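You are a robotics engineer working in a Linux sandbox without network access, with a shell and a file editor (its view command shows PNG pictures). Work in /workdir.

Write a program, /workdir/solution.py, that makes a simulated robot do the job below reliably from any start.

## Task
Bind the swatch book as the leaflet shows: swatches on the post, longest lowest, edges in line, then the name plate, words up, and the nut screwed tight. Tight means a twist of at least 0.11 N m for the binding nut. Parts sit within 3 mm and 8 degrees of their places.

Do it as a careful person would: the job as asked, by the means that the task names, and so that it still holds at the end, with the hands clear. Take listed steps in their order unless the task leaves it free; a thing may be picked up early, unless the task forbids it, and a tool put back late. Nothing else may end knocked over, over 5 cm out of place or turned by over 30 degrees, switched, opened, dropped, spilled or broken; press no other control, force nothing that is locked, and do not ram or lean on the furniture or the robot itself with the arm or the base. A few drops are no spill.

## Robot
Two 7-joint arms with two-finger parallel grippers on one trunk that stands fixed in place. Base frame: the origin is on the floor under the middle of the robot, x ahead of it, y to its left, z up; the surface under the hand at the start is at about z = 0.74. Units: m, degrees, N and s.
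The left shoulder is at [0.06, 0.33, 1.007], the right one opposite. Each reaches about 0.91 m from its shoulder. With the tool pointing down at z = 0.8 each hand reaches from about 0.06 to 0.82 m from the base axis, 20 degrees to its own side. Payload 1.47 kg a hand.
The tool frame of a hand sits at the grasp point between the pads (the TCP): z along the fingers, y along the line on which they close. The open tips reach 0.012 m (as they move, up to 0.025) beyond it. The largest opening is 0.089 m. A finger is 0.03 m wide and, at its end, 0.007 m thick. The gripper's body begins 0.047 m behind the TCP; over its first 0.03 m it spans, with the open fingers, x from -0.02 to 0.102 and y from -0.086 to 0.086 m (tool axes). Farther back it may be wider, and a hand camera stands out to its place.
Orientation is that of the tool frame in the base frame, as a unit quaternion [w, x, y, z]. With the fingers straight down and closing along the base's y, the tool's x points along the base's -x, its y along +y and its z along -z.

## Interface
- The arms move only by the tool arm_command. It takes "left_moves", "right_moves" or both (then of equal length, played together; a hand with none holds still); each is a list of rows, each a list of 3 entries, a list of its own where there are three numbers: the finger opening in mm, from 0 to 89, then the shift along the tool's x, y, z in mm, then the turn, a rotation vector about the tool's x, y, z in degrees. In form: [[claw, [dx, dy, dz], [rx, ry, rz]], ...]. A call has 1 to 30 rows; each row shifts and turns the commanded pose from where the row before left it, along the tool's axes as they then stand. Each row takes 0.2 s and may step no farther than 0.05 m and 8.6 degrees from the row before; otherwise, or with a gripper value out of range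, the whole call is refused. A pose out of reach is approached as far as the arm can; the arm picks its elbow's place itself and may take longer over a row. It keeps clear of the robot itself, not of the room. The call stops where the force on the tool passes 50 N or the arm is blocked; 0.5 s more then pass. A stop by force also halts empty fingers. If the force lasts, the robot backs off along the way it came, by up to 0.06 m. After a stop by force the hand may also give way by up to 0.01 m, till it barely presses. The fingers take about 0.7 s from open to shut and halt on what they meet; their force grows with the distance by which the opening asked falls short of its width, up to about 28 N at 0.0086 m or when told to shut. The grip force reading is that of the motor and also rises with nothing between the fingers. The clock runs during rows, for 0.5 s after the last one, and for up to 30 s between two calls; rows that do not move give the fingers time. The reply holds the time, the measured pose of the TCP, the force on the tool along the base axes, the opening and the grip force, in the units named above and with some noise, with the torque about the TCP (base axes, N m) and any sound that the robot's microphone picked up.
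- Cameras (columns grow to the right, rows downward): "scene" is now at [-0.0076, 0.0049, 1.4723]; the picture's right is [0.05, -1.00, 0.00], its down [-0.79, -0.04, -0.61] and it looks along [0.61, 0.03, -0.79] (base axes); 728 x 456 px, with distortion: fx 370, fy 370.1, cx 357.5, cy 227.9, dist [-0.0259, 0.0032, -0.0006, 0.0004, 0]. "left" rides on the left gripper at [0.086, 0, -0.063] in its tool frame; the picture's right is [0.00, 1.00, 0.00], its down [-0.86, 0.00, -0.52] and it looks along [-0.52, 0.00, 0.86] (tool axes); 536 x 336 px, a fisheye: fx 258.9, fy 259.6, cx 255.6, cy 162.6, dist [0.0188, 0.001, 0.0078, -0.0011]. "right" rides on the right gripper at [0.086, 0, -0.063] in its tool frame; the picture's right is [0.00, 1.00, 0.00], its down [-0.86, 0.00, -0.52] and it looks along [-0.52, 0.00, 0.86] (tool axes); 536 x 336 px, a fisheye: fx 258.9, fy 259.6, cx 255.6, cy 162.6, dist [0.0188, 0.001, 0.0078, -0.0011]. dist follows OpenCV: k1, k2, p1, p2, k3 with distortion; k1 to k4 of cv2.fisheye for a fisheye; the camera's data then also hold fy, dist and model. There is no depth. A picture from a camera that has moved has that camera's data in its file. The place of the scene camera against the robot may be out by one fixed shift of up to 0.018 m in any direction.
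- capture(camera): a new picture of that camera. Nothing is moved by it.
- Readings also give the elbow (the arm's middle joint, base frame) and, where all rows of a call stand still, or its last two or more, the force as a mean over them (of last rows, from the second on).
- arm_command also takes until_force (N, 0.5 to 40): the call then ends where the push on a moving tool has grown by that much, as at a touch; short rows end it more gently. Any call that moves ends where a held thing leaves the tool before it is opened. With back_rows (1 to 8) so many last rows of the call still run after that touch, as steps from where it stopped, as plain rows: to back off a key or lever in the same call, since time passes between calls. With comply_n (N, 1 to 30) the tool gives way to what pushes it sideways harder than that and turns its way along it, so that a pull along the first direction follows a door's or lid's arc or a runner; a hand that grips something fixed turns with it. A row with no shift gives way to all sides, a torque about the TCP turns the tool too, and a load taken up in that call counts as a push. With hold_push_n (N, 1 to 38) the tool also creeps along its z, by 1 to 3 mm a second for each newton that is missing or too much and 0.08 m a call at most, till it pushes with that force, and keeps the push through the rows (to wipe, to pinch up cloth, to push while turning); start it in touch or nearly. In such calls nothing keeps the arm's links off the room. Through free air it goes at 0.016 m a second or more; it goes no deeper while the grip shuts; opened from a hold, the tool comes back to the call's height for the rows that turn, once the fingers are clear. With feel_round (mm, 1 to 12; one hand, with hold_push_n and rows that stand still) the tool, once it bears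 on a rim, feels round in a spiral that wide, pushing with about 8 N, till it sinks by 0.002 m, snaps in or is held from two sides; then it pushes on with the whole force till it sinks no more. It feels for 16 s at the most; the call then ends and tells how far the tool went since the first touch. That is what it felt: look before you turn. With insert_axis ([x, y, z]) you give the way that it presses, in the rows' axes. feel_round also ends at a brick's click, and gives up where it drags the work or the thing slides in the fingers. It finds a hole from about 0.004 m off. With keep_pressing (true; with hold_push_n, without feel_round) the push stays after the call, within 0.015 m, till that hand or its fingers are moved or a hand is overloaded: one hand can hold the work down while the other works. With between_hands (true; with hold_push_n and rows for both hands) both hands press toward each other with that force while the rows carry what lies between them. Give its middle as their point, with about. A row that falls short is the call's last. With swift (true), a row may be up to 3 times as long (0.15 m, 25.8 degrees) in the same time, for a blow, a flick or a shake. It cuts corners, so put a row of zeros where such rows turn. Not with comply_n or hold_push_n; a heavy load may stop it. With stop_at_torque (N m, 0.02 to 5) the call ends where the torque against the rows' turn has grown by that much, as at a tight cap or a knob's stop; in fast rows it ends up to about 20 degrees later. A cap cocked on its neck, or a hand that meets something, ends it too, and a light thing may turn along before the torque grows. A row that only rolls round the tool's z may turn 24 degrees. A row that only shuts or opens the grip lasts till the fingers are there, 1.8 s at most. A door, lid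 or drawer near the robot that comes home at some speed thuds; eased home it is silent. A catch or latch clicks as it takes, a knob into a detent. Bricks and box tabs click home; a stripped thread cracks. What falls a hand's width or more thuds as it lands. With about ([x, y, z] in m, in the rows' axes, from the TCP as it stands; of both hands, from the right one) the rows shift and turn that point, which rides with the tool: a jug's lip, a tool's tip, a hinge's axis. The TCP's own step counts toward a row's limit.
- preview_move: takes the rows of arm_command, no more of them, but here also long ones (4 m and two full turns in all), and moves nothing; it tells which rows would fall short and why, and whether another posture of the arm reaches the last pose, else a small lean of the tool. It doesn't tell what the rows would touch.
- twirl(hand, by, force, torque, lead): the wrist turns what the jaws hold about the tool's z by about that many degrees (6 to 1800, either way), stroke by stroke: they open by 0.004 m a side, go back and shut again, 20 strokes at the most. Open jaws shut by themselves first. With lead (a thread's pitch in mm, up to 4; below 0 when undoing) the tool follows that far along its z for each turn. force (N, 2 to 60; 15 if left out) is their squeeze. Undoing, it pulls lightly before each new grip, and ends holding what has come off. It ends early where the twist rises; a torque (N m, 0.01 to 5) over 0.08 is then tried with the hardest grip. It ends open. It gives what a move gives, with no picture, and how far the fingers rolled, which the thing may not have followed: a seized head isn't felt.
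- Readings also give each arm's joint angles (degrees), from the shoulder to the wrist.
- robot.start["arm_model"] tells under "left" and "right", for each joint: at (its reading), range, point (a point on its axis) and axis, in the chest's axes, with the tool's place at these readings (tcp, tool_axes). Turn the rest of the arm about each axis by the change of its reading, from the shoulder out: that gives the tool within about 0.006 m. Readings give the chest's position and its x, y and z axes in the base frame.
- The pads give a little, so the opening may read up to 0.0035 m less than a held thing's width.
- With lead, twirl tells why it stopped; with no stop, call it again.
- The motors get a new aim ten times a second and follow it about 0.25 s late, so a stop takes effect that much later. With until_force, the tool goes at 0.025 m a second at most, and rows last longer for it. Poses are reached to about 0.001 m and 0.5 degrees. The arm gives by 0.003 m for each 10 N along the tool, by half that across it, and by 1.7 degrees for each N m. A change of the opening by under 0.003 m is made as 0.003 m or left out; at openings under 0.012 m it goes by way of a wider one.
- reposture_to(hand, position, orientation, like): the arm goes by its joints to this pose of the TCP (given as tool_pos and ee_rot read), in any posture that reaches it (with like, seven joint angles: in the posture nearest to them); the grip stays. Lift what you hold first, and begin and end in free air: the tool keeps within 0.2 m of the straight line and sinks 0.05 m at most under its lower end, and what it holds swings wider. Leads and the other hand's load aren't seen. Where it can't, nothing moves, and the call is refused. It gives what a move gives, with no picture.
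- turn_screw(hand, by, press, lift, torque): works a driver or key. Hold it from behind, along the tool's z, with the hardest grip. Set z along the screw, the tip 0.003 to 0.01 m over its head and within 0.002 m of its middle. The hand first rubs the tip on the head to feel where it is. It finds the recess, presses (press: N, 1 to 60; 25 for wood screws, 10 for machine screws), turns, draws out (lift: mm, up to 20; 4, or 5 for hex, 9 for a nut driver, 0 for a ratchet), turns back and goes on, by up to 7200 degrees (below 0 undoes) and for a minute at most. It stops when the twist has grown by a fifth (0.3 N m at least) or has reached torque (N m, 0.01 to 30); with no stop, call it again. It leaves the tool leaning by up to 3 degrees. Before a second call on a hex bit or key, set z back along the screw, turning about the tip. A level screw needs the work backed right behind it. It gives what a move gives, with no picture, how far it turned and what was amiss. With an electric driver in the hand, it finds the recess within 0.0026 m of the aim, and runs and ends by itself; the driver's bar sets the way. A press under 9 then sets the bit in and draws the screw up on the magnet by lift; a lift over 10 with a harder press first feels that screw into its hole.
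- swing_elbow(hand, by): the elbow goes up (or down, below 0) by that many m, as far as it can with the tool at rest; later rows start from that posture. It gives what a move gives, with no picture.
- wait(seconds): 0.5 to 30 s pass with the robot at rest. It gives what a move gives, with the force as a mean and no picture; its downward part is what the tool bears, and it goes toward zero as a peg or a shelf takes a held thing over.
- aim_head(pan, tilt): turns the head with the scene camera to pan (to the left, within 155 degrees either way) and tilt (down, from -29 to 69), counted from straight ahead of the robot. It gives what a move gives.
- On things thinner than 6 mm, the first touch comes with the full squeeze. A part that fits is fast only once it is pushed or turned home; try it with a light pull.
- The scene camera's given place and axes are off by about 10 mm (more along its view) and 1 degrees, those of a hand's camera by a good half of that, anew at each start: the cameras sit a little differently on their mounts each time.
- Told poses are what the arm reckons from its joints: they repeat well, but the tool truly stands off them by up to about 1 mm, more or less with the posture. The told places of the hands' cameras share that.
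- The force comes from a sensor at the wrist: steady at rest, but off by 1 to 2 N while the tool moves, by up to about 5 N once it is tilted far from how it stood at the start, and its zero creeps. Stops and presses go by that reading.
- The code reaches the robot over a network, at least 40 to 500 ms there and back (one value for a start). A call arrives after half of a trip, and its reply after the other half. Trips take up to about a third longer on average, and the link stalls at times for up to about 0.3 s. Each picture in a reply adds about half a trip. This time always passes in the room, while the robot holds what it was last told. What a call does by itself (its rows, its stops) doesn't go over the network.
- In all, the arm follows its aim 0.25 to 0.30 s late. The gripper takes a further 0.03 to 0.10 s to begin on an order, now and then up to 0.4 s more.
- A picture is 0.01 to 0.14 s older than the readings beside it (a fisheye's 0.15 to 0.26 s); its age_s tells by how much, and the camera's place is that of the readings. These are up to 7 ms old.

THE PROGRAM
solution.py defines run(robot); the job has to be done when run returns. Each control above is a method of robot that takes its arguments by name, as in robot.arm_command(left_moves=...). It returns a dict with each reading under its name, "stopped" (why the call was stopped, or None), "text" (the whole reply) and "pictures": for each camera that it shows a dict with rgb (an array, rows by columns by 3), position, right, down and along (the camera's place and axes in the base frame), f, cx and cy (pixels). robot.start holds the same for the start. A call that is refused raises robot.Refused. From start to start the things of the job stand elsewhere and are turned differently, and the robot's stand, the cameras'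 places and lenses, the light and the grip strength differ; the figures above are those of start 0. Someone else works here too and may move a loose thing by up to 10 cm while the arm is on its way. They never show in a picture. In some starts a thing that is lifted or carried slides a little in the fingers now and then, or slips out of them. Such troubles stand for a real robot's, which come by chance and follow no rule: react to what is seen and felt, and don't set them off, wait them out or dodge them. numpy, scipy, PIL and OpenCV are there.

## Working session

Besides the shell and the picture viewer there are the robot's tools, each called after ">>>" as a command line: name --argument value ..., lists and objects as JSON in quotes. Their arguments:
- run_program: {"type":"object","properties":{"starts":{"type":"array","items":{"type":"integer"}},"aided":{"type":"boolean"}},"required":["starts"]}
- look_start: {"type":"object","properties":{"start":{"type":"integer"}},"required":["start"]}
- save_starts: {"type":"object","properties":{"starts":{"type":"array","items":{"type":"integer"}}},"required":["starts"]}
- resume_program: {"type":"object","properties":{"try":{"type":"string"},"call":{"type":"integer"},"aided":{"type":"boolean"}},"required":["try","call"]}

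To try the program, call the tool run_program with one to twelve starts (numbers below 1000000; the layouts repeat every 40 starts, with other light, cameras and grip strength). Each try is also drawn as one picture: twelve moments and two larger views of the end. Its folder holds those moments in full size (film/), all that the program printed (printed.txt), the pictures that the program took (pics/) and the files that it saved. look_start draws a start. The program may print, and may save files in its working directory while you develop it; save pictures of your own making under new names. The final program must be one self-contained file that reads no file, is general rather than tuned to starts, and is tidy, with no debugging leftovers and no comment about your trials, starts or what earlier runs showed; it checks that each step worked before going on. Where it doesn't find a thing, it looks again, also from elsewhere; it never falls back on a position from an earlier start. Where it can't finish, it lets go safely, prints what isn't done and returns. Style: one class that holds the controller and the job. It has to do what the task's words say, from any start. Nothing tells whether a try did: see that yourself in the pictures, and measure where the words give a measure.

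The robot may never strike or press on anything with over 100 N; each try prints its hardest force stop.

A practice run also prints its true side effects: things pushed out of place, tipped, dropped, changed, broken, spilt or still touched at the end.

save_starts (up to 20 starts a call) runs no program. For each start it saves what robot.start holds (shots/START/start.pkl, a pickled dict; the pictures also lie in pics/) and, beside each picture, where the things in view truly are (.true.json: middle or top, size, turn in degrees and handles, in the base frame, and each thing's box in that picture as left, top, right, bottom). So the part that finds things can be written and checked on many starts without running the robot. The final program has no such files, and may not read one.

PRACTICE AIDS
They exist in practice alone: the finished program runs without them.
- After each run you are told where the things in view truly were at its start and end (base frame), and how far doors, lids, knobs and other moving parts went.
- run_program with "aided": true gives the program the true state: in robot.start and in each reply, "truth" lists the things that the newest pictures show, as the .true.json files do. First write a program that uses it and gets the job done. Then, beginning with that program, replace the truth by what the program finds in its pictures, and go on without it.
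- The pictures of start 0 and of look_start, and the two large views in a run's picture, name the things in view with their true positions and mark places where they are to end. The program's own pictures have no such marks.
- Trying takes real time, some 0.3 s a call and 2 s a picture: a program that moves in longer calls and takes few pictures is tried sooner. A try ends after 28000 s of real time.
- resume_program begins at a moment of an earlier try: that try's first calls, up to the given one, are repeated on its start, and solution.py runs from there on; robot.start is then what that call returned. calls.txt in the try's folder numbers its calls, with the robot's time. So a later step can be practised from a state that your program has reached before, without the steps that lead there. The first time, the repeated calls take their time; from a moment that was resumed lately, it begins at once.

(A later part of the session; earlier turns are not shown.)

```bash
cd /workdir; cat src/50_job.py | head -420
```

```text
    # -------------------------------------------------------------- handling

    def shape_grasp(self, hand, part, hold, follow, sideways, ground):
        """A grasp at a hold (a pose on the part's top face) that follows a share of the part's tilt.

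        The tool leans as far as the reach asks, and only about the fingers' line unless sideways.
        The bites tell how far the tips get below the part's edges: with little, it rolls out.
        """
        pose, depth = self.places[part.name] @ hold, max(0.006, part.thick - 0.002)
        width = part.width if abs(hold[0, 0]) > 0.5 else part.length
        heading, tilt = split(pose)
        tool = frame(pose[:3, 3], follow * tilt) @ level((0, 0, tip_reach(width) - depth), heading) @ FACE_DOWN
        tool = self.within_reach(hand, tool, pose[:3, 3], None if sideways else tool[:3, 1])
        edges = apply(pose, [[(x, side * width / 2, 0) for x in (-0.015, 0.015)] for side in (-1, 1)])
        bites = np.sort((edges - finger_tips(tool, width))[..., 2]) @ (0.3, 0.7)
        lift = max(bites.min() - depth, (ground(soles(tool, width)) - soles(tool, width)[:, 2]).max())
        slant = tilt_of(FACE_DOWN @ np.linalg.inv(tool) @ pose)
        ready = slant < 2 if part is NUT else part is BOARD or (hold[0, 0] > 0.5 and -0.042 < hold[0, 3] < -0.012 and slant < 15)
        return Record(hand=hand, tool=raised(tool, lift), hold=hold, width=width, bites=bites - lift, slant=slant, ready=ready)

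    def grasp_merit(self, part, grasp, goal, ground):
        """Bite counts most, then room and reach, at the goal too, and being ready for the post."""
        hand, tools = grasp.hand, [grasp.tool]
        if goal is not None:
            tools.append(goal @ np.linalg.inv(self.places[part.name]) @ grasp.tool)
        around = np.vstack([soles(tool, grasp.width, margin) for tool in tools for margin in (0.003, 0.009)])
        spare = min(self.spare_reach(hand, tool) for tool in tools)
        wrist = max(abs(wrap(heading_of(tool @ FACE_DOWN) - self.bearing(hand, tool))) for tool in tools)
        missed = sum(np.allclose(grasp.tool, tool, atol=0.1) and apart(grasp.tool, tool) < 0.008 for tool in self.misses)
        return (10 * min(*grasp.bites, 0.004) + 4 * min(max(grasp.bites), 0.006)
                - 0.03 * (ground(around) > around[:, 2] + 0.002).mean()
                + min(0, spare) + 0.2 * min(0.03, spare) + 0.01 * spare + 0.006 * grasp.ready
                - 0.07 * np.linalg.norm(grasp.hold[:2, 3] + (part.grip, 0)) - 2e-4 * grasp.slant - 0.008 * missed
                - 0.1 * max(0, apply(grasp.tool, CAMERA_TIP)[0] - self.far)
                - 1e-5 * wrist - 1e-4 * max(0, wrist - 150))

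    def choose_grasp(self, part, goal, hands):
        """The best way for one of these hands to take the part where it lies."""
        ground, grasps = self.ground(without=part), []
        if part is NUT:
            holds = [level((0, 0, 0), turn) for turn in range(0, 360, 15)]
        else:
            xs = np.arange(0.01, part.end - part.length + 0.005, -0.005)
            holds = [level((x, 0, 0), turn) for x in xs for turn in (0, 180)]
            if part.length < WIDE_OPEN - 0.012:
                ys = np.arange(-0.02, 0.021, 0.005)
                holds += [level((part.end - part.length / 2, y, 0), turn) for y in ys for turn in (90, -90)]
        follows = (1, 0.5, 0) if tilt_of(self.places[part.name]) > 3 else (1,)
        for hand, hold, follow, sideways in itertools.product(hands, holds, follows, (True, False)):
            with suppress(RuntimeError):
                grasps.append(self.shape_grasp(hand, part, hold, follow, sideways, ground))
        if not grasps:
            raise RuntimeError(f"the {part.name} is out of reach")
        return max(grasps, key=lambda grasp: self.grasp_merit(part, grasp, goal, ground))

    def hover(self, hand, tool):
        """Bring the open hand over a pose, high enough to see what it is to take."""
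        self.travel(hand, raised(tool, self.table[hand] + CARRY_HEIGHT + 0.025 - tool[2, 3]), still=3)

    def pick(self, part, goal=None):
        """Look at the part and take it up; returns the hand, or None if the part was not got."""
        grasp, expected = self.choose_grasp(part, goal, HANDS), self.places[part.name]
        hand = grasp.hand
        self.note("grasp", part.name, hand, "at", 1000 * grasp.hold[:2, 3], round(heading_of(grasp.hold)), "bites", 1000 * grasp.bites, "slant", round(grasp.slant), "tilt", round(tilt_of(grasp.tool @ FACE_DOWN)), grasp.ready)  #D
        if min(grasp.bites) < 0.0025 + 0.001 * len(self.misses) and self.shove(part, grasp):
            self.locate(part)
            return None
        self.set_claw(hand, grasp.width + 0.012)
        if part is BOARD:
            self.inspect(hand)
        else:
            self.hover(hand, grasp.tool)
            if not self.see_again(self.look(hand), part):
                self.note("NOT FOUND", part.name)  #D
                self.locate(part)
                return None
        if apart(self.places[part.name], expected) > 0.015:
            self.note("MOVED", part.name)  #D
            return None
        grasp = self.choose_grasp(part, goal, [hand])
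        self.set_claw(hand, grasp.width + 0.012)
        self.hover(hand, grasp.tool)
        self.lower(hand, self.tool(hand)[2, 3] - grasp.tool[2, 3])
        self.note("at pick", 1000 * (self.tool(hand) - grasp.tool)[:3, 3], 1000 * grasp.hold[:2, 3], round(heading_of(grasp.hold)), "bites", 1000 * grasp.bites)  #D
        if self.tool(hand)[2, 3] - grasp.tool[2, 3] < max(0.001, min(grasp.bites) - 0.003):
            self.grip(part, grasp, goal)
            if self.is_holding(hand) and self.rise(hand) and self.is_holding(hand):
                self.misses = []
                return hand
        self.note("PICK MISSED", part.name, self.opening(hand))  #D
        self.misses.append(grasp.tool)
        self.release(hand)
        self.locate(part)
        return None

    def grip(self, part, grasp, goal):
        """Shut the fingers on the part, and note how it sits in them and how high to carry it."""
        hand, place = grasp.hand, self.places[part.name]
        self.set_claw(hand, grasp.width - 0.006)
        tool = self.tool(hand)
        pose = FACE_DOWN @ np.linalg.inv(tool) @ place
        turn = 0 if part is NUT else -heading_of(grasp.hold)     # the fingers square the part
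        pose = FACE_DOWN @ frame(pose[:3, 3], split(pose)[1]) @ level((0, 0, 0), turn)
        height = CARRY_HEIGHT
        if goal is not None:        # the board is carried no higher than its way asks
            way = [apply(step @ pose, footprint(part, 0.005))
                   for step in self.path(hand, goal @ np.linalg.inv(pose), 0.01)]
            height = self.ground(without=part)(np.array(way)).max() - self.table[hand] + 0.007
        droop = tool[2, 3] - tip_reach(grasp.width) - apply(place, footprint(part))[:, 2].min() + part.thick
        self.held[hand] = Record(part=part, pose=pose, width=grasp.width, ready=grasp.ready,
                                 height=height + max(0, droop))
        self.note("gripped", part.name, self.opening(hand), self.state[hand + "_gripper_force"], 1000 * pose[:3, 3], self.state[hand + "_contact_force"], "height", self.held[hand].height)  #D

    def pushes(self, part):
        """The free ways to push a part by an edge: the shut finger tips' start and the length.

        Each missed grasp makes the map less trusted: a part that fell may have shifted others.
        """
        pose, ground, doubt = self.places[part.name], self.ground(without=part), 0.002 * len(self.misses)
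        centre = pose @ frame((part.end - part.length / 2, 0, 0))
        underside = apply(pose, footprint(part, -0.003)) - (0, 0, part.thick)
        for turn, length in itertools.product(range(0, 360, 90), (0.012, 0.025, 0.045, 0.07, 0.1)):
            way = level((0, 0, 0), heading_of(pose) + turn)[:3, 0] * length
            if ((ground(underside + way) > np.maximum(underside[:, 2] + 0.002 + 2 * doubt, ground(underside))).any()
                    or not self.area[:, 0].min() + 0.02 < centre[0, 3] + way[0] < self.far):
                continue
            for aside in (0, -0.012, 0.012):
                edge = apply(centre @ level((0, 0, 0), turn), (-(part.width if turn % 180 else part.length) / 2, aside, 0))
                start = level(edge, heading_of(pose) + turn) @ frame((-0.012, 0, 0))
                swept = apply(start, [(x, y, 0) for x in np.arange(-0.009, length + 0.013, 0.003) for y in (-0.017, 0, 0.017)])
                depth = edge[2] - ground(swept).max() - 0.0007
                if depth + doubt > 0.002:
                    yield raised(start, -np.clip(depth, 0.002, 0.008)), length
                    break

    def shove(self, part, grasp):
        """Push a part to where it offers a clearly better grasp than this; False if there is no such place."""
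        pose, ground = self.places[part.name], self.ground(without=part)
        best, best_merit = None, self.grasp_merit(part, grasp, None, ground) + 0.008
        for start, length in list(self.pushes(part)):
            self.places[part.name] = frame(start[:3, 0] * length) @ pose
            with suppress(RuntimeError):
                merit = self.grasp_merit(part, self.choose_grasp(part, None, HANDS), None, ground) - 0.03 * length
                if merit > best_merit:
                    best, best_merit = (start, length), merit
        self.places[part.name] = pose
        self.note("SHOVE", part.name, best and (round(wrap(heading_of(best[0]) - heading_of(pose))), best[1], 1000 * best[0][:3, 3]), best_merit - self.grasp_merit(part, grasp, None, ground))  #D
        if best is None:
            return False
        start, length = best
        hand, way = self.nearest_hand(start), start[:3, 0] * (length + 0.005)
        turn = min((90, -90), key=lambda turn: abs(wrap(heading_of(start) + turn - self.bearing(hand, start))))
        tool = self.within_reach(hand, start @ level((0, 0, tip_reach(0)), turn) @ FACE_DOWN, start[:3, 3])
        tool = raised(tool, start[2, 3] - finger_tips(tool, 0)[..., 2].min())
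        self.set_claw(hand, 0)
        self.hover(hand, tool)
        if not self.lower(hand, self.tool(hand)[2, 3] - tool[2, 3]):
            self.shift(hand, (0, 0, 0.001))
        self.shift(hand, way, step=0.004, until_force=5)
        self.shift(hand, -0.003 * start[:3, 0])
        self.rise(hand)
        self.set_claw(hand, WIDE_OPEN)
        self.misses = []
        return True

    def release(self, hand):
        """Open the fingers a little and lift them off."""
        if held := self.held[hand]:
            pose = self.tool(hand) @ held.pose
            self.places[held.part.name] = level((*pose[:2, 3], self.table[hand] + held.part.top), heading_of(pose))
            self.set_claw(hand, held.width + 0.012)
            self.held[hand] = None
        self.rise(hand)

    def put_back(self, hand):
        """Lay the held part down: the nut on a bare spot, any other at its home."""
        held = self.held[hand]
        pose = self.homes[held.part.name]
        if held.part is NUT:
            spots = self.spots()
            pose = level(spots[self.bareness(spots).argmax()] + (0, 0, self.table[hand] + NUT.top),
                         heading_of(self.tool(hand) @ held.pose))
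        tool = pose @ np.linalg.inv(held.pose)
        lift = max(0.005, self.carrying_height(hand) - tool[2, 3])
        if self.is_holding(hand) and self.travel(hand, raised(tool, lift), still=1):
            self.lower(hand, lift + 0.002, force=2.5)
        self.release(hand)

    def see_held(self, view):
        """Measure how the part sits in the fingers, and mask it out; False if it does not show."""
        held, fingers = self.held[view.hand], view.tool @ FACE_DOWN
        depth = held.pose[2, 3]
        for side in (1, -1):
            self.hide(view, apply(fingers, [(x, side * y, -depth) for x in (0.012, -0.13) for y in (0.015, 0.04)]))

        def shown(pose):
            return self.support(view, held.part, pose, (0, 4, 4) if held.part is NUT else (0, 1, 3, 4, 4))

        expected = view.tool @ held.pose
        pose = self.fit([view], held.part, expected, place=0.002, height=0.0005, tilt=0.3, turn=0)
        self.note("held", 1000 * (np.linalg.inv(expected) @ pose)[:3, 3], self.edge_support(view, held.part, pose))  #D
        if shown(pose) < 0.85:
            slides = [expected @ frame((x, 0, z)) for x in np.arange(-0.012, 0.013, 0.004) for z in (0.002, -0.002)]
            loose = max((self.fit([view], held.part, slid, place=0.003, height=0.003, tilt=4, turn=1)
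                         for slid in slides), key=shown)
            self.note("SLID?", shown(pose), shown(loose), 1000 * (np.linalg.inv(view.tool) @ loose)[:3, 3], turn_of(np.linalg.inv(fingers) @ loose))  #D
            if shown(loose) > shown(pose) + 0.1:
                pose = loose
        good = shown(pose) > 0.55
        if good:
            held.pose = np.linalg.inv(view.tool) @ pose
        points = self.outline(held.part)[0]
        self.hide(view, apply(pose, np.vstack([points, points - (0, 0, held.part.thick)])))
        return good

    # -------------------------------------------------------------- stacking

    def inspect(self, hand):
        """Look at the book from above and note where it lies; returns the view."""
        for _ in range(4):
            book = self.places[BOARD.name]
            view = self.look_at(hand, middle(BOARD, book), heading_of(book), 0.19)
            if self.see_again(view, BOARD):
                return view
            self.note("BOOK NOT FOUND")  #D
            self.locate(BOARD)
        raise RuntimeError("the book does not show clearly")

    def bring_book(self):
        """Move the board if the hands cannot both work on it where it lies."""
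        for _ in range(10):
            if self.book_place is not None and apart(self.book_place, self.places[BOARD.name]) < 0.008:
                return
            goal = self.better_place()
            if goal is None:
                self.book_place = self.places[BOARD.name]
            elif hand := self.pick(BOARD, goal):
                self.homes[BOARD.name] = goal
                self.put_back(hand)
                self.inspect(hand)
        raise RuntimeError("the board could not be brought within reach")

    def thread(self, hand):
        """Put the held part's hole over the post and slide it down; False if it did not go on."""
        held, book = self.held[hand], self.places[BOARD.name]
        part, camera = held.part, self.mount[hand][:3, 3]
        heading, top = heading_of(book), np.array([*book[:2, 3], self.table[hand] + POST.top])
        if part is NUT:     # any heading will do: take one that holds it over bare table, off the edge
            room, bearing = self.free_room(without=NUT), self.bearing(hand, book)
            heading = bearing + max(range(-120, 121, 20), key=lambda turn: min(
                0.04, room(apply(level(top, bearing + turn), (-camera[0], 0, 0)))) - 1e-4 * abs(turn))
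        for _ in range(4):
            above = 0.004 - camera[0], camera[1], self.carrying_height(hand) - top[2]
            lookout = level(top, heading) @ frame(above) @ FACE_DOWN
            if not self.travel(hand, self.within_reach(hand, lookout, apply(lookout, camera)), still=3):
                return False
            view = self.look(hand)
            if not self.see_held(view) or (top := self.find_post(view, top)) is None:
                return False
            hole = held.pose[:3, 3]
            hover = level(top + (0, 0, part.thick + 0.003), heading) @ np.linalg.inv(held.pose)
            if not self.settle(hand, hover, hole):
                return False
            self.note("hover", 1000 * (apply(self.tool(hand), hole) - top))  #D
            if not self.lower(hand, 0.007, step=0.001) and part is NUT and self.is_holding(hand):
                self.send(hand, [STILL] * 3, hold_push_n=4, feel_round=3)
            depth = top[2] + part.thick - apply(self.tool(hand), hole)[2]
            self.note("through", 1000 * depth, 1000 * (apply(self.tool(hand), hole) - top), self.state[hand + "_contact_force"])  #D
            if depth > 0.003:
                self.slide_down(hand)
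                return True
        return False

    def slide_down(self, hand):
        """Lower the threaded part till the finger tips near the stack, or the nut meets its thread."""
        part = self.held[hand].part
        if part is NUT:
            self.lower(hand, 0.003, step=0.001)
            return
        floor = self.table[hand] + BOARD.thick + self.layer_height(self.stacked) + 0.0007
        angles = np.radians(np.arange(0, 361, 45))
        circle = [(0, 0, 0), *((0.0007 * np.cos(a), 0.0007 * np.sin(a), 0.0005) for a in angles), (0, 0, 0.0005)]
        for _ in range(5):
            left = finger_tips(self.tool(hand), part.width)[..., 2].min() - floor
            if left < 0.001 or self.lower(hand, left, step=0.003) or not self.is_holding(hand):
                break
            # It has caught on the step under the thread: circling under a light push frees it.
            self.send(hand, [(step, np.zeros(3)) for step in np.diff(circle, axis=0)])
        self.note("down", 1000 * (finger_tips(self.tool(hand), part.width)[..., 2].min() - floor), self.state[hand + "_contact_force"])  #D

    def is_on_post(self, view, part):
        """Whether the view shows the part on top of the stack, from beyond the post to its far end."""
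        if part is NUT:
            return self.find_nut(view) is not None
        pose = raised(self.places[BOARD.name], self.layer_height(self.stacked + 1))
        if part is PLATE:
            return self.has_face_of(view, part, pose)
        far_end, before = part.end - part.length, PARTS[self.stacked - 1]
        lines = [[(x, y, 0) for y in (-0.015, -0.01, 0.01, 0.015)] for x in (0.008, far_end + 0.006, far_end - 0.007)]
        *ends, beyond = self.tint(np.median(self.colours(view, apply(pose, lines))[0], axis=1))
        change = self.tint(part.colour) - self.tint(before.colour)
        shares = (ends - (self.tint(BOARD.colour) if before is BOARD else beyond)) @ change / (change @ change)
        self.note("layer", part.name, shares)  #D
        return shares.min() > 0.35

    def lies_on_stack(self, part):
        """Whether the place where the part was last seen is its seat on the post."""
        pose = np.linalg.inv(self.places[BOARD.name]) @ self.places[part.name]
        gap = pose[2, 3] - part.thick - self.layer_height(self.stacked)
        return np.linalg.norm(pose[:2, 3]) < 0.003 and (gap < 0.009 if part is NUT else gap < 0.002 and abs(heading_of(pose)) < 15)

    def add(self, part):
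        """Put the next part on the post, trying again till the camera shows it there."""
        for _ in range(15):
            self.bring_book()
            if not (hand := self.pick(part)):
                continue
            if not self.held[hand].ready:
                self.put_back(hand)
                continue
            threaded = self.thread(hand)
            self.note("threaded" if threaded else "THREAD FAILED", part.name, self.opening(hand))  #D
            if not threaded and self.is_holding(hand):
                self.put_back(hand)
                self.inspect(hand)
                continue
            self.release(hand)
            if not (threaded and self.is_on_post(self.inspect(hand), part)):
                self.note("NOT ON POST", part.name)  #D
                self.locate(part)
                if not self.lies_on_stack(part):
                    continue
            self.stacked += 1
            return
        raise RuntimeError(f"the {part.name} did not go onto the post")

    # --------------------------------------------------------------- binding

    def square_up(self, hand):
        """Close the fingers on the sides of the stack, down on the board, which brings its edges in line."""
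        width = SWATCHES[0].width
        tool = self.places[BOARD.name] @ frame((-0.02, 0, tip_reach(width) - 0.0003)) @ FACE_DOWN
        self.set_claw(hand, 0.08)
        self.travel(hand, raised(tool, self.carrying_height(hand) - tool[2, 3]))
        self.settle(hand, raised(tool, 0.04))
        if self.lower(hand, self.tool(hand)[2, 3] - tool[2, 3]):
            for _ in range(3):
                self.set_claw(hand, width - 0.004)
                on_board = self.opening(hand) > width + 0.003
                self.note("squared", self.opening(hand), 1000 * (self.tool(hand) - tool)[:3, 3], self.state[hand + "_contact_force"])  #D
                self.set_claw(hand, 0.07)
                if not on_board:
                    break
                self.shift(hand, (0, 0, 0.0012), still=1)
        self.rise(hand)

    def steady(self, hand):
        """Press on the label with shut fingers, leaning away from the other arm; False if it is not felt."""
        label = apply(self.places[BOARD.name], (LABEL.end - 0.008, 0, 0))
        label[2] = self.table[hand] + BOARD.top
        tool = level(label, -70 * HANDS[hand]) @ frame(turn=(0, -35, 0)) @ FACE_DOWN @ frame((0.015, 0, -tip_reach(0)))
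        tool = self.within_reach(hand, tool, label)
        self.set_claw(hand, 0)
        self.move(hand, raised(tool, 0.07), still=1)
        distance, angle = self.miss(hand, raised(tool, 0.07))
        touched = distance < 0.004 and angle < 3 and not self.lower(hand, self.tool(hand)[2, 3] - tool[2, 3] + 0.005, step=0.003)
        self.note("steady", distance, angle, touched, 1000 * (self.tool(hand) - tool)[:3, 3], self.state[hand + "_joint angles"])  #D
        return touched and self.miss(hand, tool)[0] < 0.004 and self.send(
            hand, [STILL] * 3, hold_push_n=10, keep_pressing=True,
            insert_axis=(-self.tool(hand)[2, :3]).tolist())

    def roll(self, hand, by, sink=0.0, still=0, **stops):
        """Turn the tool about its z, clockwise from above, sinking so far meanwhile; False if stopped."""
        count = int(abs(by) / 22) + 1
        return self.send(hand, [((0, 0, sink / count), (0, 0, by / count))] * count + [STILL] * still, **stops)

    def tighten(self, hand):
        """Turn the nut in small steps till the fingers slip on it; returns the twist that it bore."""
        zero, twists = self.state[hand + "_torque"][2], [0, 0]
        self.set_claw(hand, 0)
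        while len(twists) < 16 and sorted(twists)[-2] < 1.4 * TIGHT:
            self.roll(hand, 7, still=3)
            twists.append(self.state[hand + "_torque"][2] - zero)
            if twists[-1] > 2.2 * TIGHT:
                return twists[-1]
        self.note("twists", np.array(twists))  #D
        return sorted(twists)[-2]

    def screw(self, hand, helper):
        """Screw the nut down stroke by stroke while the other hand holds the board; returns the twist."""
        book = self.places[BOARD.name]
        bearing = self.bearing(hand, book)
        heading = bearing + wrap(heading_of(book) - bearing)
        first = min(heading + 115, bearing + 165)       # the camera keeps off the helper's side
        stroke = first - max(heading - 115, bearing - 165)
        height = self.table[hand] + BOARD.thick + self.layer_height(len(LAYERS)) + 0.005 + tip_reach(NUT.width)
        self.set_claw(hand, NUT.width + 0.012)
        self.park(helper)
        self.travel(hand, level((*book[:2, 3], height + 0.035), first) @ FACE_DOWN)
        nut = self.find_nut(self.look(hand)) if self.steady(helper) else None
        if nut is None:
            return 0
        tool = level((*nut[:2, 3], height), first) @ FACE_DOWN
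        if not (self.settle(hand, raised(tool, 0.02)) and self.lower(hand, 0.02)):
            return 0
        seated, twist = False, 0
        for _ in range(int(11 * 360 / stroke)):
            if seated:
                twist = self.tighten(hand)
                if twist > 1.15 * TIGHT:
                    break
                seated = False
            else:
                self.set_claw(hand, 0)
                if abs(self.opening(hand) - NUT.width) > 0.0025:
                    break
                seated = not self.roll(hand, stroke, 2 * POST.pitch * stroke / 360, stop_at_torque=0.08)
                self.note("stroke", seated, np.round(1000 * (self.tool(hand) - tool)[:3, 3], 1), self.state[hand + "_contact_force"], self.state[hand + "_torque"], self.state[helper + "_contact_force"], self.state[hand + "_joint angles"][6])  #D
            self.set_claw(hand, NUT.width + 0.009)
```

```bash
cd /workdir; cat src/50_job.py | tail -n +420; cat src/40_survey.py
```

```text
            self.set_claw(hand, NUT.width + 0.009)
            self.roll(hand, -((first - heading_of(self.tool(hand) @ FACE_DOWN) + 30) % 360 - 30))
            if self.miss(hand, tool)[0] > 0.001:
                self.move(hand, tool)
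        self.set_claw(hand, NUT.width + 0.012)
        return twist

    def bind(self):
        """Square the stack and screw the nut tight; returns the twist."""
        twist, crooked = 0, []
        for _ in range(4):
            self.bring_book()
            helper = "left" if heading_of(self.places[BOARD.name]) < 0 else "right"
            hand = other_hand(helper)
            self.inspect(hand)
            for _ in range(3):
                self.square_up(hand)
                view = self.inspect(hand)
                if not self.crooked_layers(view, 0.4):
                    break
            if self.find_nut(view) is None:
                self.stacked = len(LAYERS)
                self.locate(NUT)
                self.add(NUT)
                continue
            twist = self.screw(hand, helper)
            self.rise(hand)
            self.park(helper)
            view = self.inspect(hand)
            nut = self.find_nut(view)
            crooked = self.crooked_layers(view, 0.9)
            gap = None if nut is None else nut[2, 3] - NUT.thick - self.places[BOARD.name][2, 3] - self.layer_height(len(LAYERS))
            self.note("bound", twist, gap, crooked)  #D
            if twist > TIGHT and gap is not None and gap < 0.004 and not crooked:
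                return twist
        raise RuntimeError(f"twist {twist:.2f} N m, out of line: {', '.join(crooked) or 'none'}")

    def clear_hands(self):
        """Put down what is held and take both hands away from the work."""
        for hand in HANDS:
            try:
                if self.held[hand]:
                    self.put_back(hand)
                self.set_claw(hand, max(self.opening(hand) + 0.008, self.claw[hand]))
                self.park(hand)
            except (RuntimeError, self.robot.Refused) as trouble:
                print(f"The {hand} hand is not clear: {trouble}")

    def run(self):
        try:
            self.take_stock()
            for part in LAYERS + [NUT]:
                self.add(part)
            print(f"The book is bound; the nut bore a twist of {self.bind():.2f} N m.")
        except (RuntimeError, self.robot.Refused) as trouble:
            left = [f"{part.name} on the post" for part in PARTS[self.stacked:-1]] + ["edges in line, nut tight"]
            print(f"Stopped: {trouble}. Not done: {', '.join(left)}.")
        self.clear_hands()


def run(robot):
    SwatchBookBinder(robot).run()

    # ---------------------------------------------------------------- survey

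    def look_at(self, hand, point, heading, height):
        """A picture of a point, from so high over the table and with the camera at this heading."""
        camera, point = self.mount[hand][:3, 3], np.array([min(point[0], self.far), point[1], self.table[hand]])
        ahead = camera[0] - (height - camera[2]) * np.tan(np.radians(20))
        pose = level(point, heading) @ frame((-ahead, 0, height)) @ FACE_DOWN
        self.travel(hand, self.within_reach(hand, pose, point), still=3)
        return self.look(hand)

    def calibrate(self, hand, views, places):
        """Adjust the camera's mount till all views agree on where the swatches lie."""
        parts = [part for part in SWATCHES if part.name in places]
        told, sightings = self.mount[hand], []
        for v, view in enumerate(views):
            for p, part in enumerate(parts):
                place = places[part.name]
                pose = self.find(view, part, middle(part, place), 0.04,
                                 heading_of(place) + np.arange(-8, 9, 4), slack=0.01)
                if pose is not None:
                    pose = min(self.turned_over(part, pose), key=lambda option: apart(option, place))
                    sightings.append((v, p, self.find_edges(view, part, pose, 2)))
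        if len({v for v, _, _ in sightings}) < len(views) - 1:
            return False

        def unpack(values):
            mount = told @ frame(0.006 * values[:3], 0.6 * values[3:6])
            moves, strays = np.split(values[6:].reshape(-1, 3), [len(parts)])
            poses = [places[part.name] @ level((0.02 * x, 0.02 * y, 0), 3 * turn)
                     for part, (x, y, turn) in zip(parts, moves)]
            return mount, poses, [frame(0.0003 * stray) @ view.tool @ mount for view, stray in zip(views, strays)]

        def errors(values):
            _, poses, cameras = unpack(values)
            return np.concatenate([self.edge_errors(views[v], poses[p], found, cameras[v])
                                   for v, p, found in sightings])

        values = np.zeros(6 + 3 * len(parts) + 3 * len(views))
        for scale in (10, 2, 0.7, 0.5):
            if scale < 1:
                sightings = [(v, p, self.find_edges(view, part, poses[p], 2))
                             for v, view in enumerate(views) for p, part in enumerate(parts)]
            weight = np.concatenate([found.weight * (found.edges < 4) for _, _, found in sightings])
            values = adjust(errors, values, weight, scale)
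            self.mount[hand], poses, _ = unpack(values)
        self.note("calibrated", hand, len(parts), np.round(values[:6], 1), np.median(abs(errors(values))[weight > 0.3]), values[-3 * len(views):])  #D
        return np.median(abs(errors(values))[weight > 0.3]) < 0.4

    def survey(self, hand):
        """Calibrate the hand's camera on the swatches on its side; returns the views taken."""
        side = HANDS[hand]
        self.reposture(hand, level((0.42, 0.3 * side, self.table[hand] + 0.28), -90 * side) @ FACE_DOWN)
        for x, y in ((0.56, 0.2), (0.62, 0.1), (0.5, 0.3), (0.56, 0.2)):
            centre = np.array([x, side * y, self.table[hand] + SWATCHES[0].top])
            views = [self.look_at(hand, centre, -90 * side, 0.3)]
            self.learn_table_colour(views[0])
            places = {}
            for part in SWATCHES:
                pose = self.find(views[0], part, centre, 0.24, slack=0.01)
                if pose is not None and middle(part, pose)[1] * side > 0:
                    places[part.name] = raised(pose, centre[2] - pose[2, 3])
            if len(places) < 2:
                continue
            centre = np.mean([middle(part, places[part.name]) for part in SWATCHES if part.name in places], 0)
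            for heading, height, ahead in ((-90, 0.16, -0.04), (0, 0.24, 0), (90, 0.16, 0.04), (90, 0.28, -0.15)):
                views.append(self.look_at(hand, centre + (ahead, 0, 0), heading * side, height))
            if self.calibrate(hand, views, places):
                return views + [self.look_at(hand, (0.58, 0), 90 * side, 0.28)]
        raise RuntimeError(f"the {hand} camera could not be calibrated on the swatches")

    def lies_flat(self, part, pose):
        """Whether a part at this pose lies on the table all along."""
        return apply(pose, footprint(part))[:, 2].max() < self.table[self.nearest_hand(pose)] + part.thick + 0.003

    def note_place(self, hand, part, pose):
        """Keep a part's pose. The table's felt height is surer than a seen one."""
        if self.lies_flat(part, pose):
            pose = level((*pose[:2, 3], self.table[hand] + part.thick), heading_of(pose))
        self.places[part.name] = pose

    def see_again(self, view, part):
        """Note the part's exact place, if it still lies about where it was; False if it does not."""
        self.note_place(view.hand, part, self.places[part.name])
        pose, found = self.places[part.name], None
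        if tilt_of(pose) < 1:
            found = self.find(view, part, middle(part, pose), 0.02, heading_of(pose) + np.arange(-8, 9, 4),
                              slack=0.0003 if self.lies_flat(part, pose) else 0.003)
        if part is BOARD:
            found = self.fit_book(view, pose if found is None else found)
        elif found is None:     # it lies aslant, or an edge is hidden or faint
            found = self.fit([view], part, pose, place=0.002, turn=1)
        self.note("seen", part.name, 1000 * (found - pose)[:3, 3], wrap(heading_of(found) - heading_of(pose)), self.edge_support(view, part, found), self.has_face_of(view, part, found))  #D
        shown = self.support(view, part, found) > (0.55 if part is BOARD or self.has_face_of(view, part, found) else 0.8)
        if shown:
            self.note_place(view.hand, part, found)
        return shown

    def is_possible(self, part, pose):
        """Whether the part can lie so: neither steeply, nor high in the air, nor inside something."""
        points = apply(pose, footprint(part, -0.004)) - (0, 0, part.thick)
        gaps = points[:, 2] - self.ground(without=part)(points)
        return tilt_of(pose) < 50 and np.median(gaps) > -0.002 and gaps.min() < 0.025

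    def sightings(self, view, part, point):
        """The poses near a point at which the view seems to show the part, best first."""
        found = []
        for height in (0, 0.012, 0.024):
            centre = np.array([*point[:2], self.table[view.hand] + part.thick + height])
            for _, pose in self.candidates(view, part, centre, 0.18, [0] if part is NUT else range(0, 180, 4)):
                pose = self.fit_aslant([view], part, self.turn_hole_first(view, part, pose))
                if self.has_face_of(view, part, pose) and tilt_of(pose) < 50:
                    found.append((self.support(view, part, pose), pose))
        return distinct(part, found, 0.7)

    def confirm(self, part, pose):
        """Look closely at a sighting from two sides, and note the part's place if it is there."""
        centre = middle(part, pose)
        hand = self.nearest_hand(frame(centre))
        views = [self.look_at(hand, centre, side * 90 * HANDS[hand], 0.18) for side in (1, -1)]
        starts = [pose] + [self.fit_aslant([view], part, pose) for view in views]
        pose = max((self.fit_aslant(views, part, start) for start in starts),
                   key=lambda option: sum(self.support(view, part, option) for view in views))
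        edges = np.array([self.edge_support(view, part, pose)[:4] for view in views])
        self.note("confirm", part.name, 1000 * middle(part, pose), heading_of(pose), tilt_of(pose), *edges, [self.has_face_of(view, part, pose) for view in views], self.is_possible(part, pose))  #D
        shown = (edges.mean() > 0.7 and edges.max(0).min() > 0.4 and self.is_possible(part, pose)
                 and any(self.has_face_of(view, part, pose) for view in views))
        if shown:
            self.note_place(hand, part, pose)
        return shown

    def locate(self, part):
        """Look for a part, first round its last place and then all over the work space."""
        last = middle(part, self.places[part.name]) if part.name in self.places else np.array([0.55, 0, 0])
        grid = [(x, y, 0) for x in (0.5, 0.68) for y in (0.1, 0.3, -0.3, -0.1)]
        for heading, height in ((90, 0.24), (0, 0.18)):
            for point in [last, *sorted(grid, key=lambda point: np.linalg.norm(point - last))]:
                hand = self.nearest_hand(frame(point))
                view = self.look_at(hand, point, heading * HANDS[hand], height)
                for _, pose in self.sightings(view, part, point)[:2]:
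                    if middle(part, pose)[0] < self.far + 0.06 and self.confirm(part, pose):
                        return
        raise RuntimeError(f"the {part.name} is nowhere to be seen")

    def find_laid_out(self, views, part):
        """The pose of a part at its usual height on which three views agree, as the nearest has it."""
        for view in views:
            pose = self.find(view, part, np.array([0.58, 0, self.table[view.hand] + part.top]), 0.38)
            if pose is not None:
                centre = np.array([*middle(part, pose)[:2], self.table[view.hand] + part.top])
                nearest_first = sorted(views, key=lambda other: np.linalg.norm(self.camera(other)[:3, 3] - centre))
                poses = [self.find(other, part, centre, 0.02, heading_of(pose) + np.arange(-8, 9, 4))
                         for other in nearest_first]
                poses = [found for found in poses
                         if found is not None and np.linalg.norm(middle(part, found) - centre) < 0.01]
                self.note("stock", part.name, 1000 * centre, len(poses))  #D
                if len(poses) >= 3:
                    return poses[0]
        return None

    def take_stock(self):
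        """Calibrate both hands, find all parts and map the work space."""
        views = [view for hand in HANDS for view in self.survey(hand)]
        for part in PARTS:
            if (pose := self.find_laid_out(views, part)) is not None:
                self.places[part.name] = pose
        for part in PARTS:
            if part.name not in self.places:
                self.locate(part)
        self.map_work_space()
        for hand in HANDS:
            self.feel_table(hand)

    def map_work_space(self):
        """Note what the parts lie on, and the area that the job takes up."""
        self.homes = dict(self.places)
        for part in LAYERS:
            pose = self.places[part.name]
            for stand in (BLOCK,) if part is PLATE else (REST, RAIL):
                top = (*middle(part, pose)[:2], self.table[self.nearest_hand(pose)] + stand.top)
                self.fixtures.append(apply(level(top, heading_of(pose)), footprint(stand)))
        self.area = np.vstack([apply(self.places[part.name], footprint(part, 0.015)) for part in PARTS])
        self.far = self.area[:, 0].max()

    def outlines(self, without):
        """The top faces of all that stands on the table, but for one part."""
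        outlines = list(self.fixtures)
        outlines += [apply(self.places[part.name], footprint(part)) for part in PARTS[self.stacked:]
                     if part is not without and part.name in self.places]
        if without is not BOARD and BOARD.name in self.places:
            book = self.places[BOARD.name]
            outlines.append(apply(book, [(x, y, POST.top - BOARD.thick) for x in (-0.004, 0.004) for y in (-0.004, 0.004)]))
            outlines += [apply(raised(book, self.layer_height(index + 1)), footprint(part))
                         for index, part in enumerate(LAYERS[:self.stacked])]
        return outlines

    def ground(self, without):
        """A function that tells the height of the table or of what stands on it, under given points."""
        heights = np.full(MAP.size, np.mean(list(self.table.values())) - 0.0008, np.float32)
        for outline in sorted(self.outlines(without), key=lambda points: points[:, 2].max()):
            paint(heights, outline, float(outline[:, 2].max()))
        return lambda points: heights[cells(points)]

    def free_room(self, without=None):
        """A function that tells how far points are from the things and the work space's rim."""
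        bare = np.zeros(MAP.size, np.uint8)
        paint(bare, self.area, 1)
        for outline in self.outlines(without) + [apply(self.homes[PLATE.name], finger_room(PLATE, PLATE.grip))]:
            paint(bare, outline, 0)
        distance = (ndimage.distance_transform_edt(bare) - ndimage.distance_transform_edt(1 - bare)) * MAP.cell
        return lambda points: distance[cells(points)]

    @staticmethod
    def spots():
        """A grid over the part of the table that both hands reach."""
        return np.array([(x, y, 0) for x in np.arange(0.3, 0.7, 0.005) for y in np.arange(-0.25, 0.25, 0.005)])

    def bareness(self, spots):
        """How well spots suit as a bare place near the middle of the work space."""
        return np.minimum(self.free_room()(spots), 0.04) - 0.03 * np.linalg.norm(spots - (0.52, 0, 0), axis=1)

    def feel_table(self, hand):
        """Touch the bare table to learn its height, and with it that of the camera."""
        spots, reach = self.spots(), tip_reach(0.02)
        merit = self.bareness(spots)
        self.set_claw(hand, 0.02)
        for _ in range(4):
            spot = spots[merit.argmax()]
            self.travel(hand, level(spot + (0, 0, self.table[hand] + reach + 0.025), 0) @ FACE_DOWN)
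            touched = not self.lower(hand, 0.04, step=0.002)
            higher = self.tool(hand)[2, 3] - reach - self.table[hand]
            self.note("table", hand, higher, self.state[hand + "_contact_force"], spot)  #D
            self.rise(hand)
            if touched and abs(higher) < 0.003:
                self.table[hand] += higher
                self.mount[hand] = frame((0, 0, -higher)) @ self.mount[hand]
                self.set_claw(hand, WIDE_OPEN)
                return
            merit[np.linalg.norm(spots - spot, axis=1) < 0.06] = -1
        raise RuntimeError(f"the {hand} hand did not feel the table")

    def book_margin(self, posts, heading, room):
        """The least room or reach to spare for the work on a board with its post at these points."""
        def at(points):
            return posts[:, None] + apply(level((0, 0, 0), heading), points)

        margins = [room(at(np.vstack([footprint(BOARD), finger_room(BOARD, 0.025)]))).min(1),
                   self.far - 0.06 - posts[:, 0]]
        for hand, arm in self.arms.items():
            spans = at([(0, 0, 0), (-0.07, 0, 0)])[..., :2] - arm.shoulder[:2]
            bearings = np.degrees(np.arctan2(spans[:, 0, 1], spans[:, 0, 0]))
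            margins += [0.695 - np.linalg.norm(spans, axis=2).max(1), (165 - abs(wrap(heading - bearings))) / 1000]
        return np.min(margins, axis=0)

    def better_place(self):
        """A pose for the board at which both hands can work on it; None if it lies well enough."""
        book, spots, room = self.places[BOARD.name], self.spots(), self.free_room(without=BOARD)
        now = self.book_margin(book[None, :3, 3], heading_of(book), room)[0] if self.lies_flat(BOARD, book) else -1
        options = []
        for turn in range(-180, 180, 10):
            margins = self.book_margin(spots, heading_of(book) + turn, room)
            merit = np.minimum(margins, 0.02) - 0.01 * np.linalg.norm(spots[:, :2] - (0.5, 0), axis=1)
            best = merit.argmax()
            options.append((merit[best] - 7e-5 * abs(turn), margins[best], turn, spots[best]))
        _, margin, turn, spot = max(options, key=lambda option: option[0])
        self.note("margin", now, margin, turn, spot)  #D
        if now >= 0 or margin < now + 0.008:
            return None
        return level(spot + (0, 0, self.table[self.nearest_hand(book)] + BOARD.top), heading_of(book) + turn)
```

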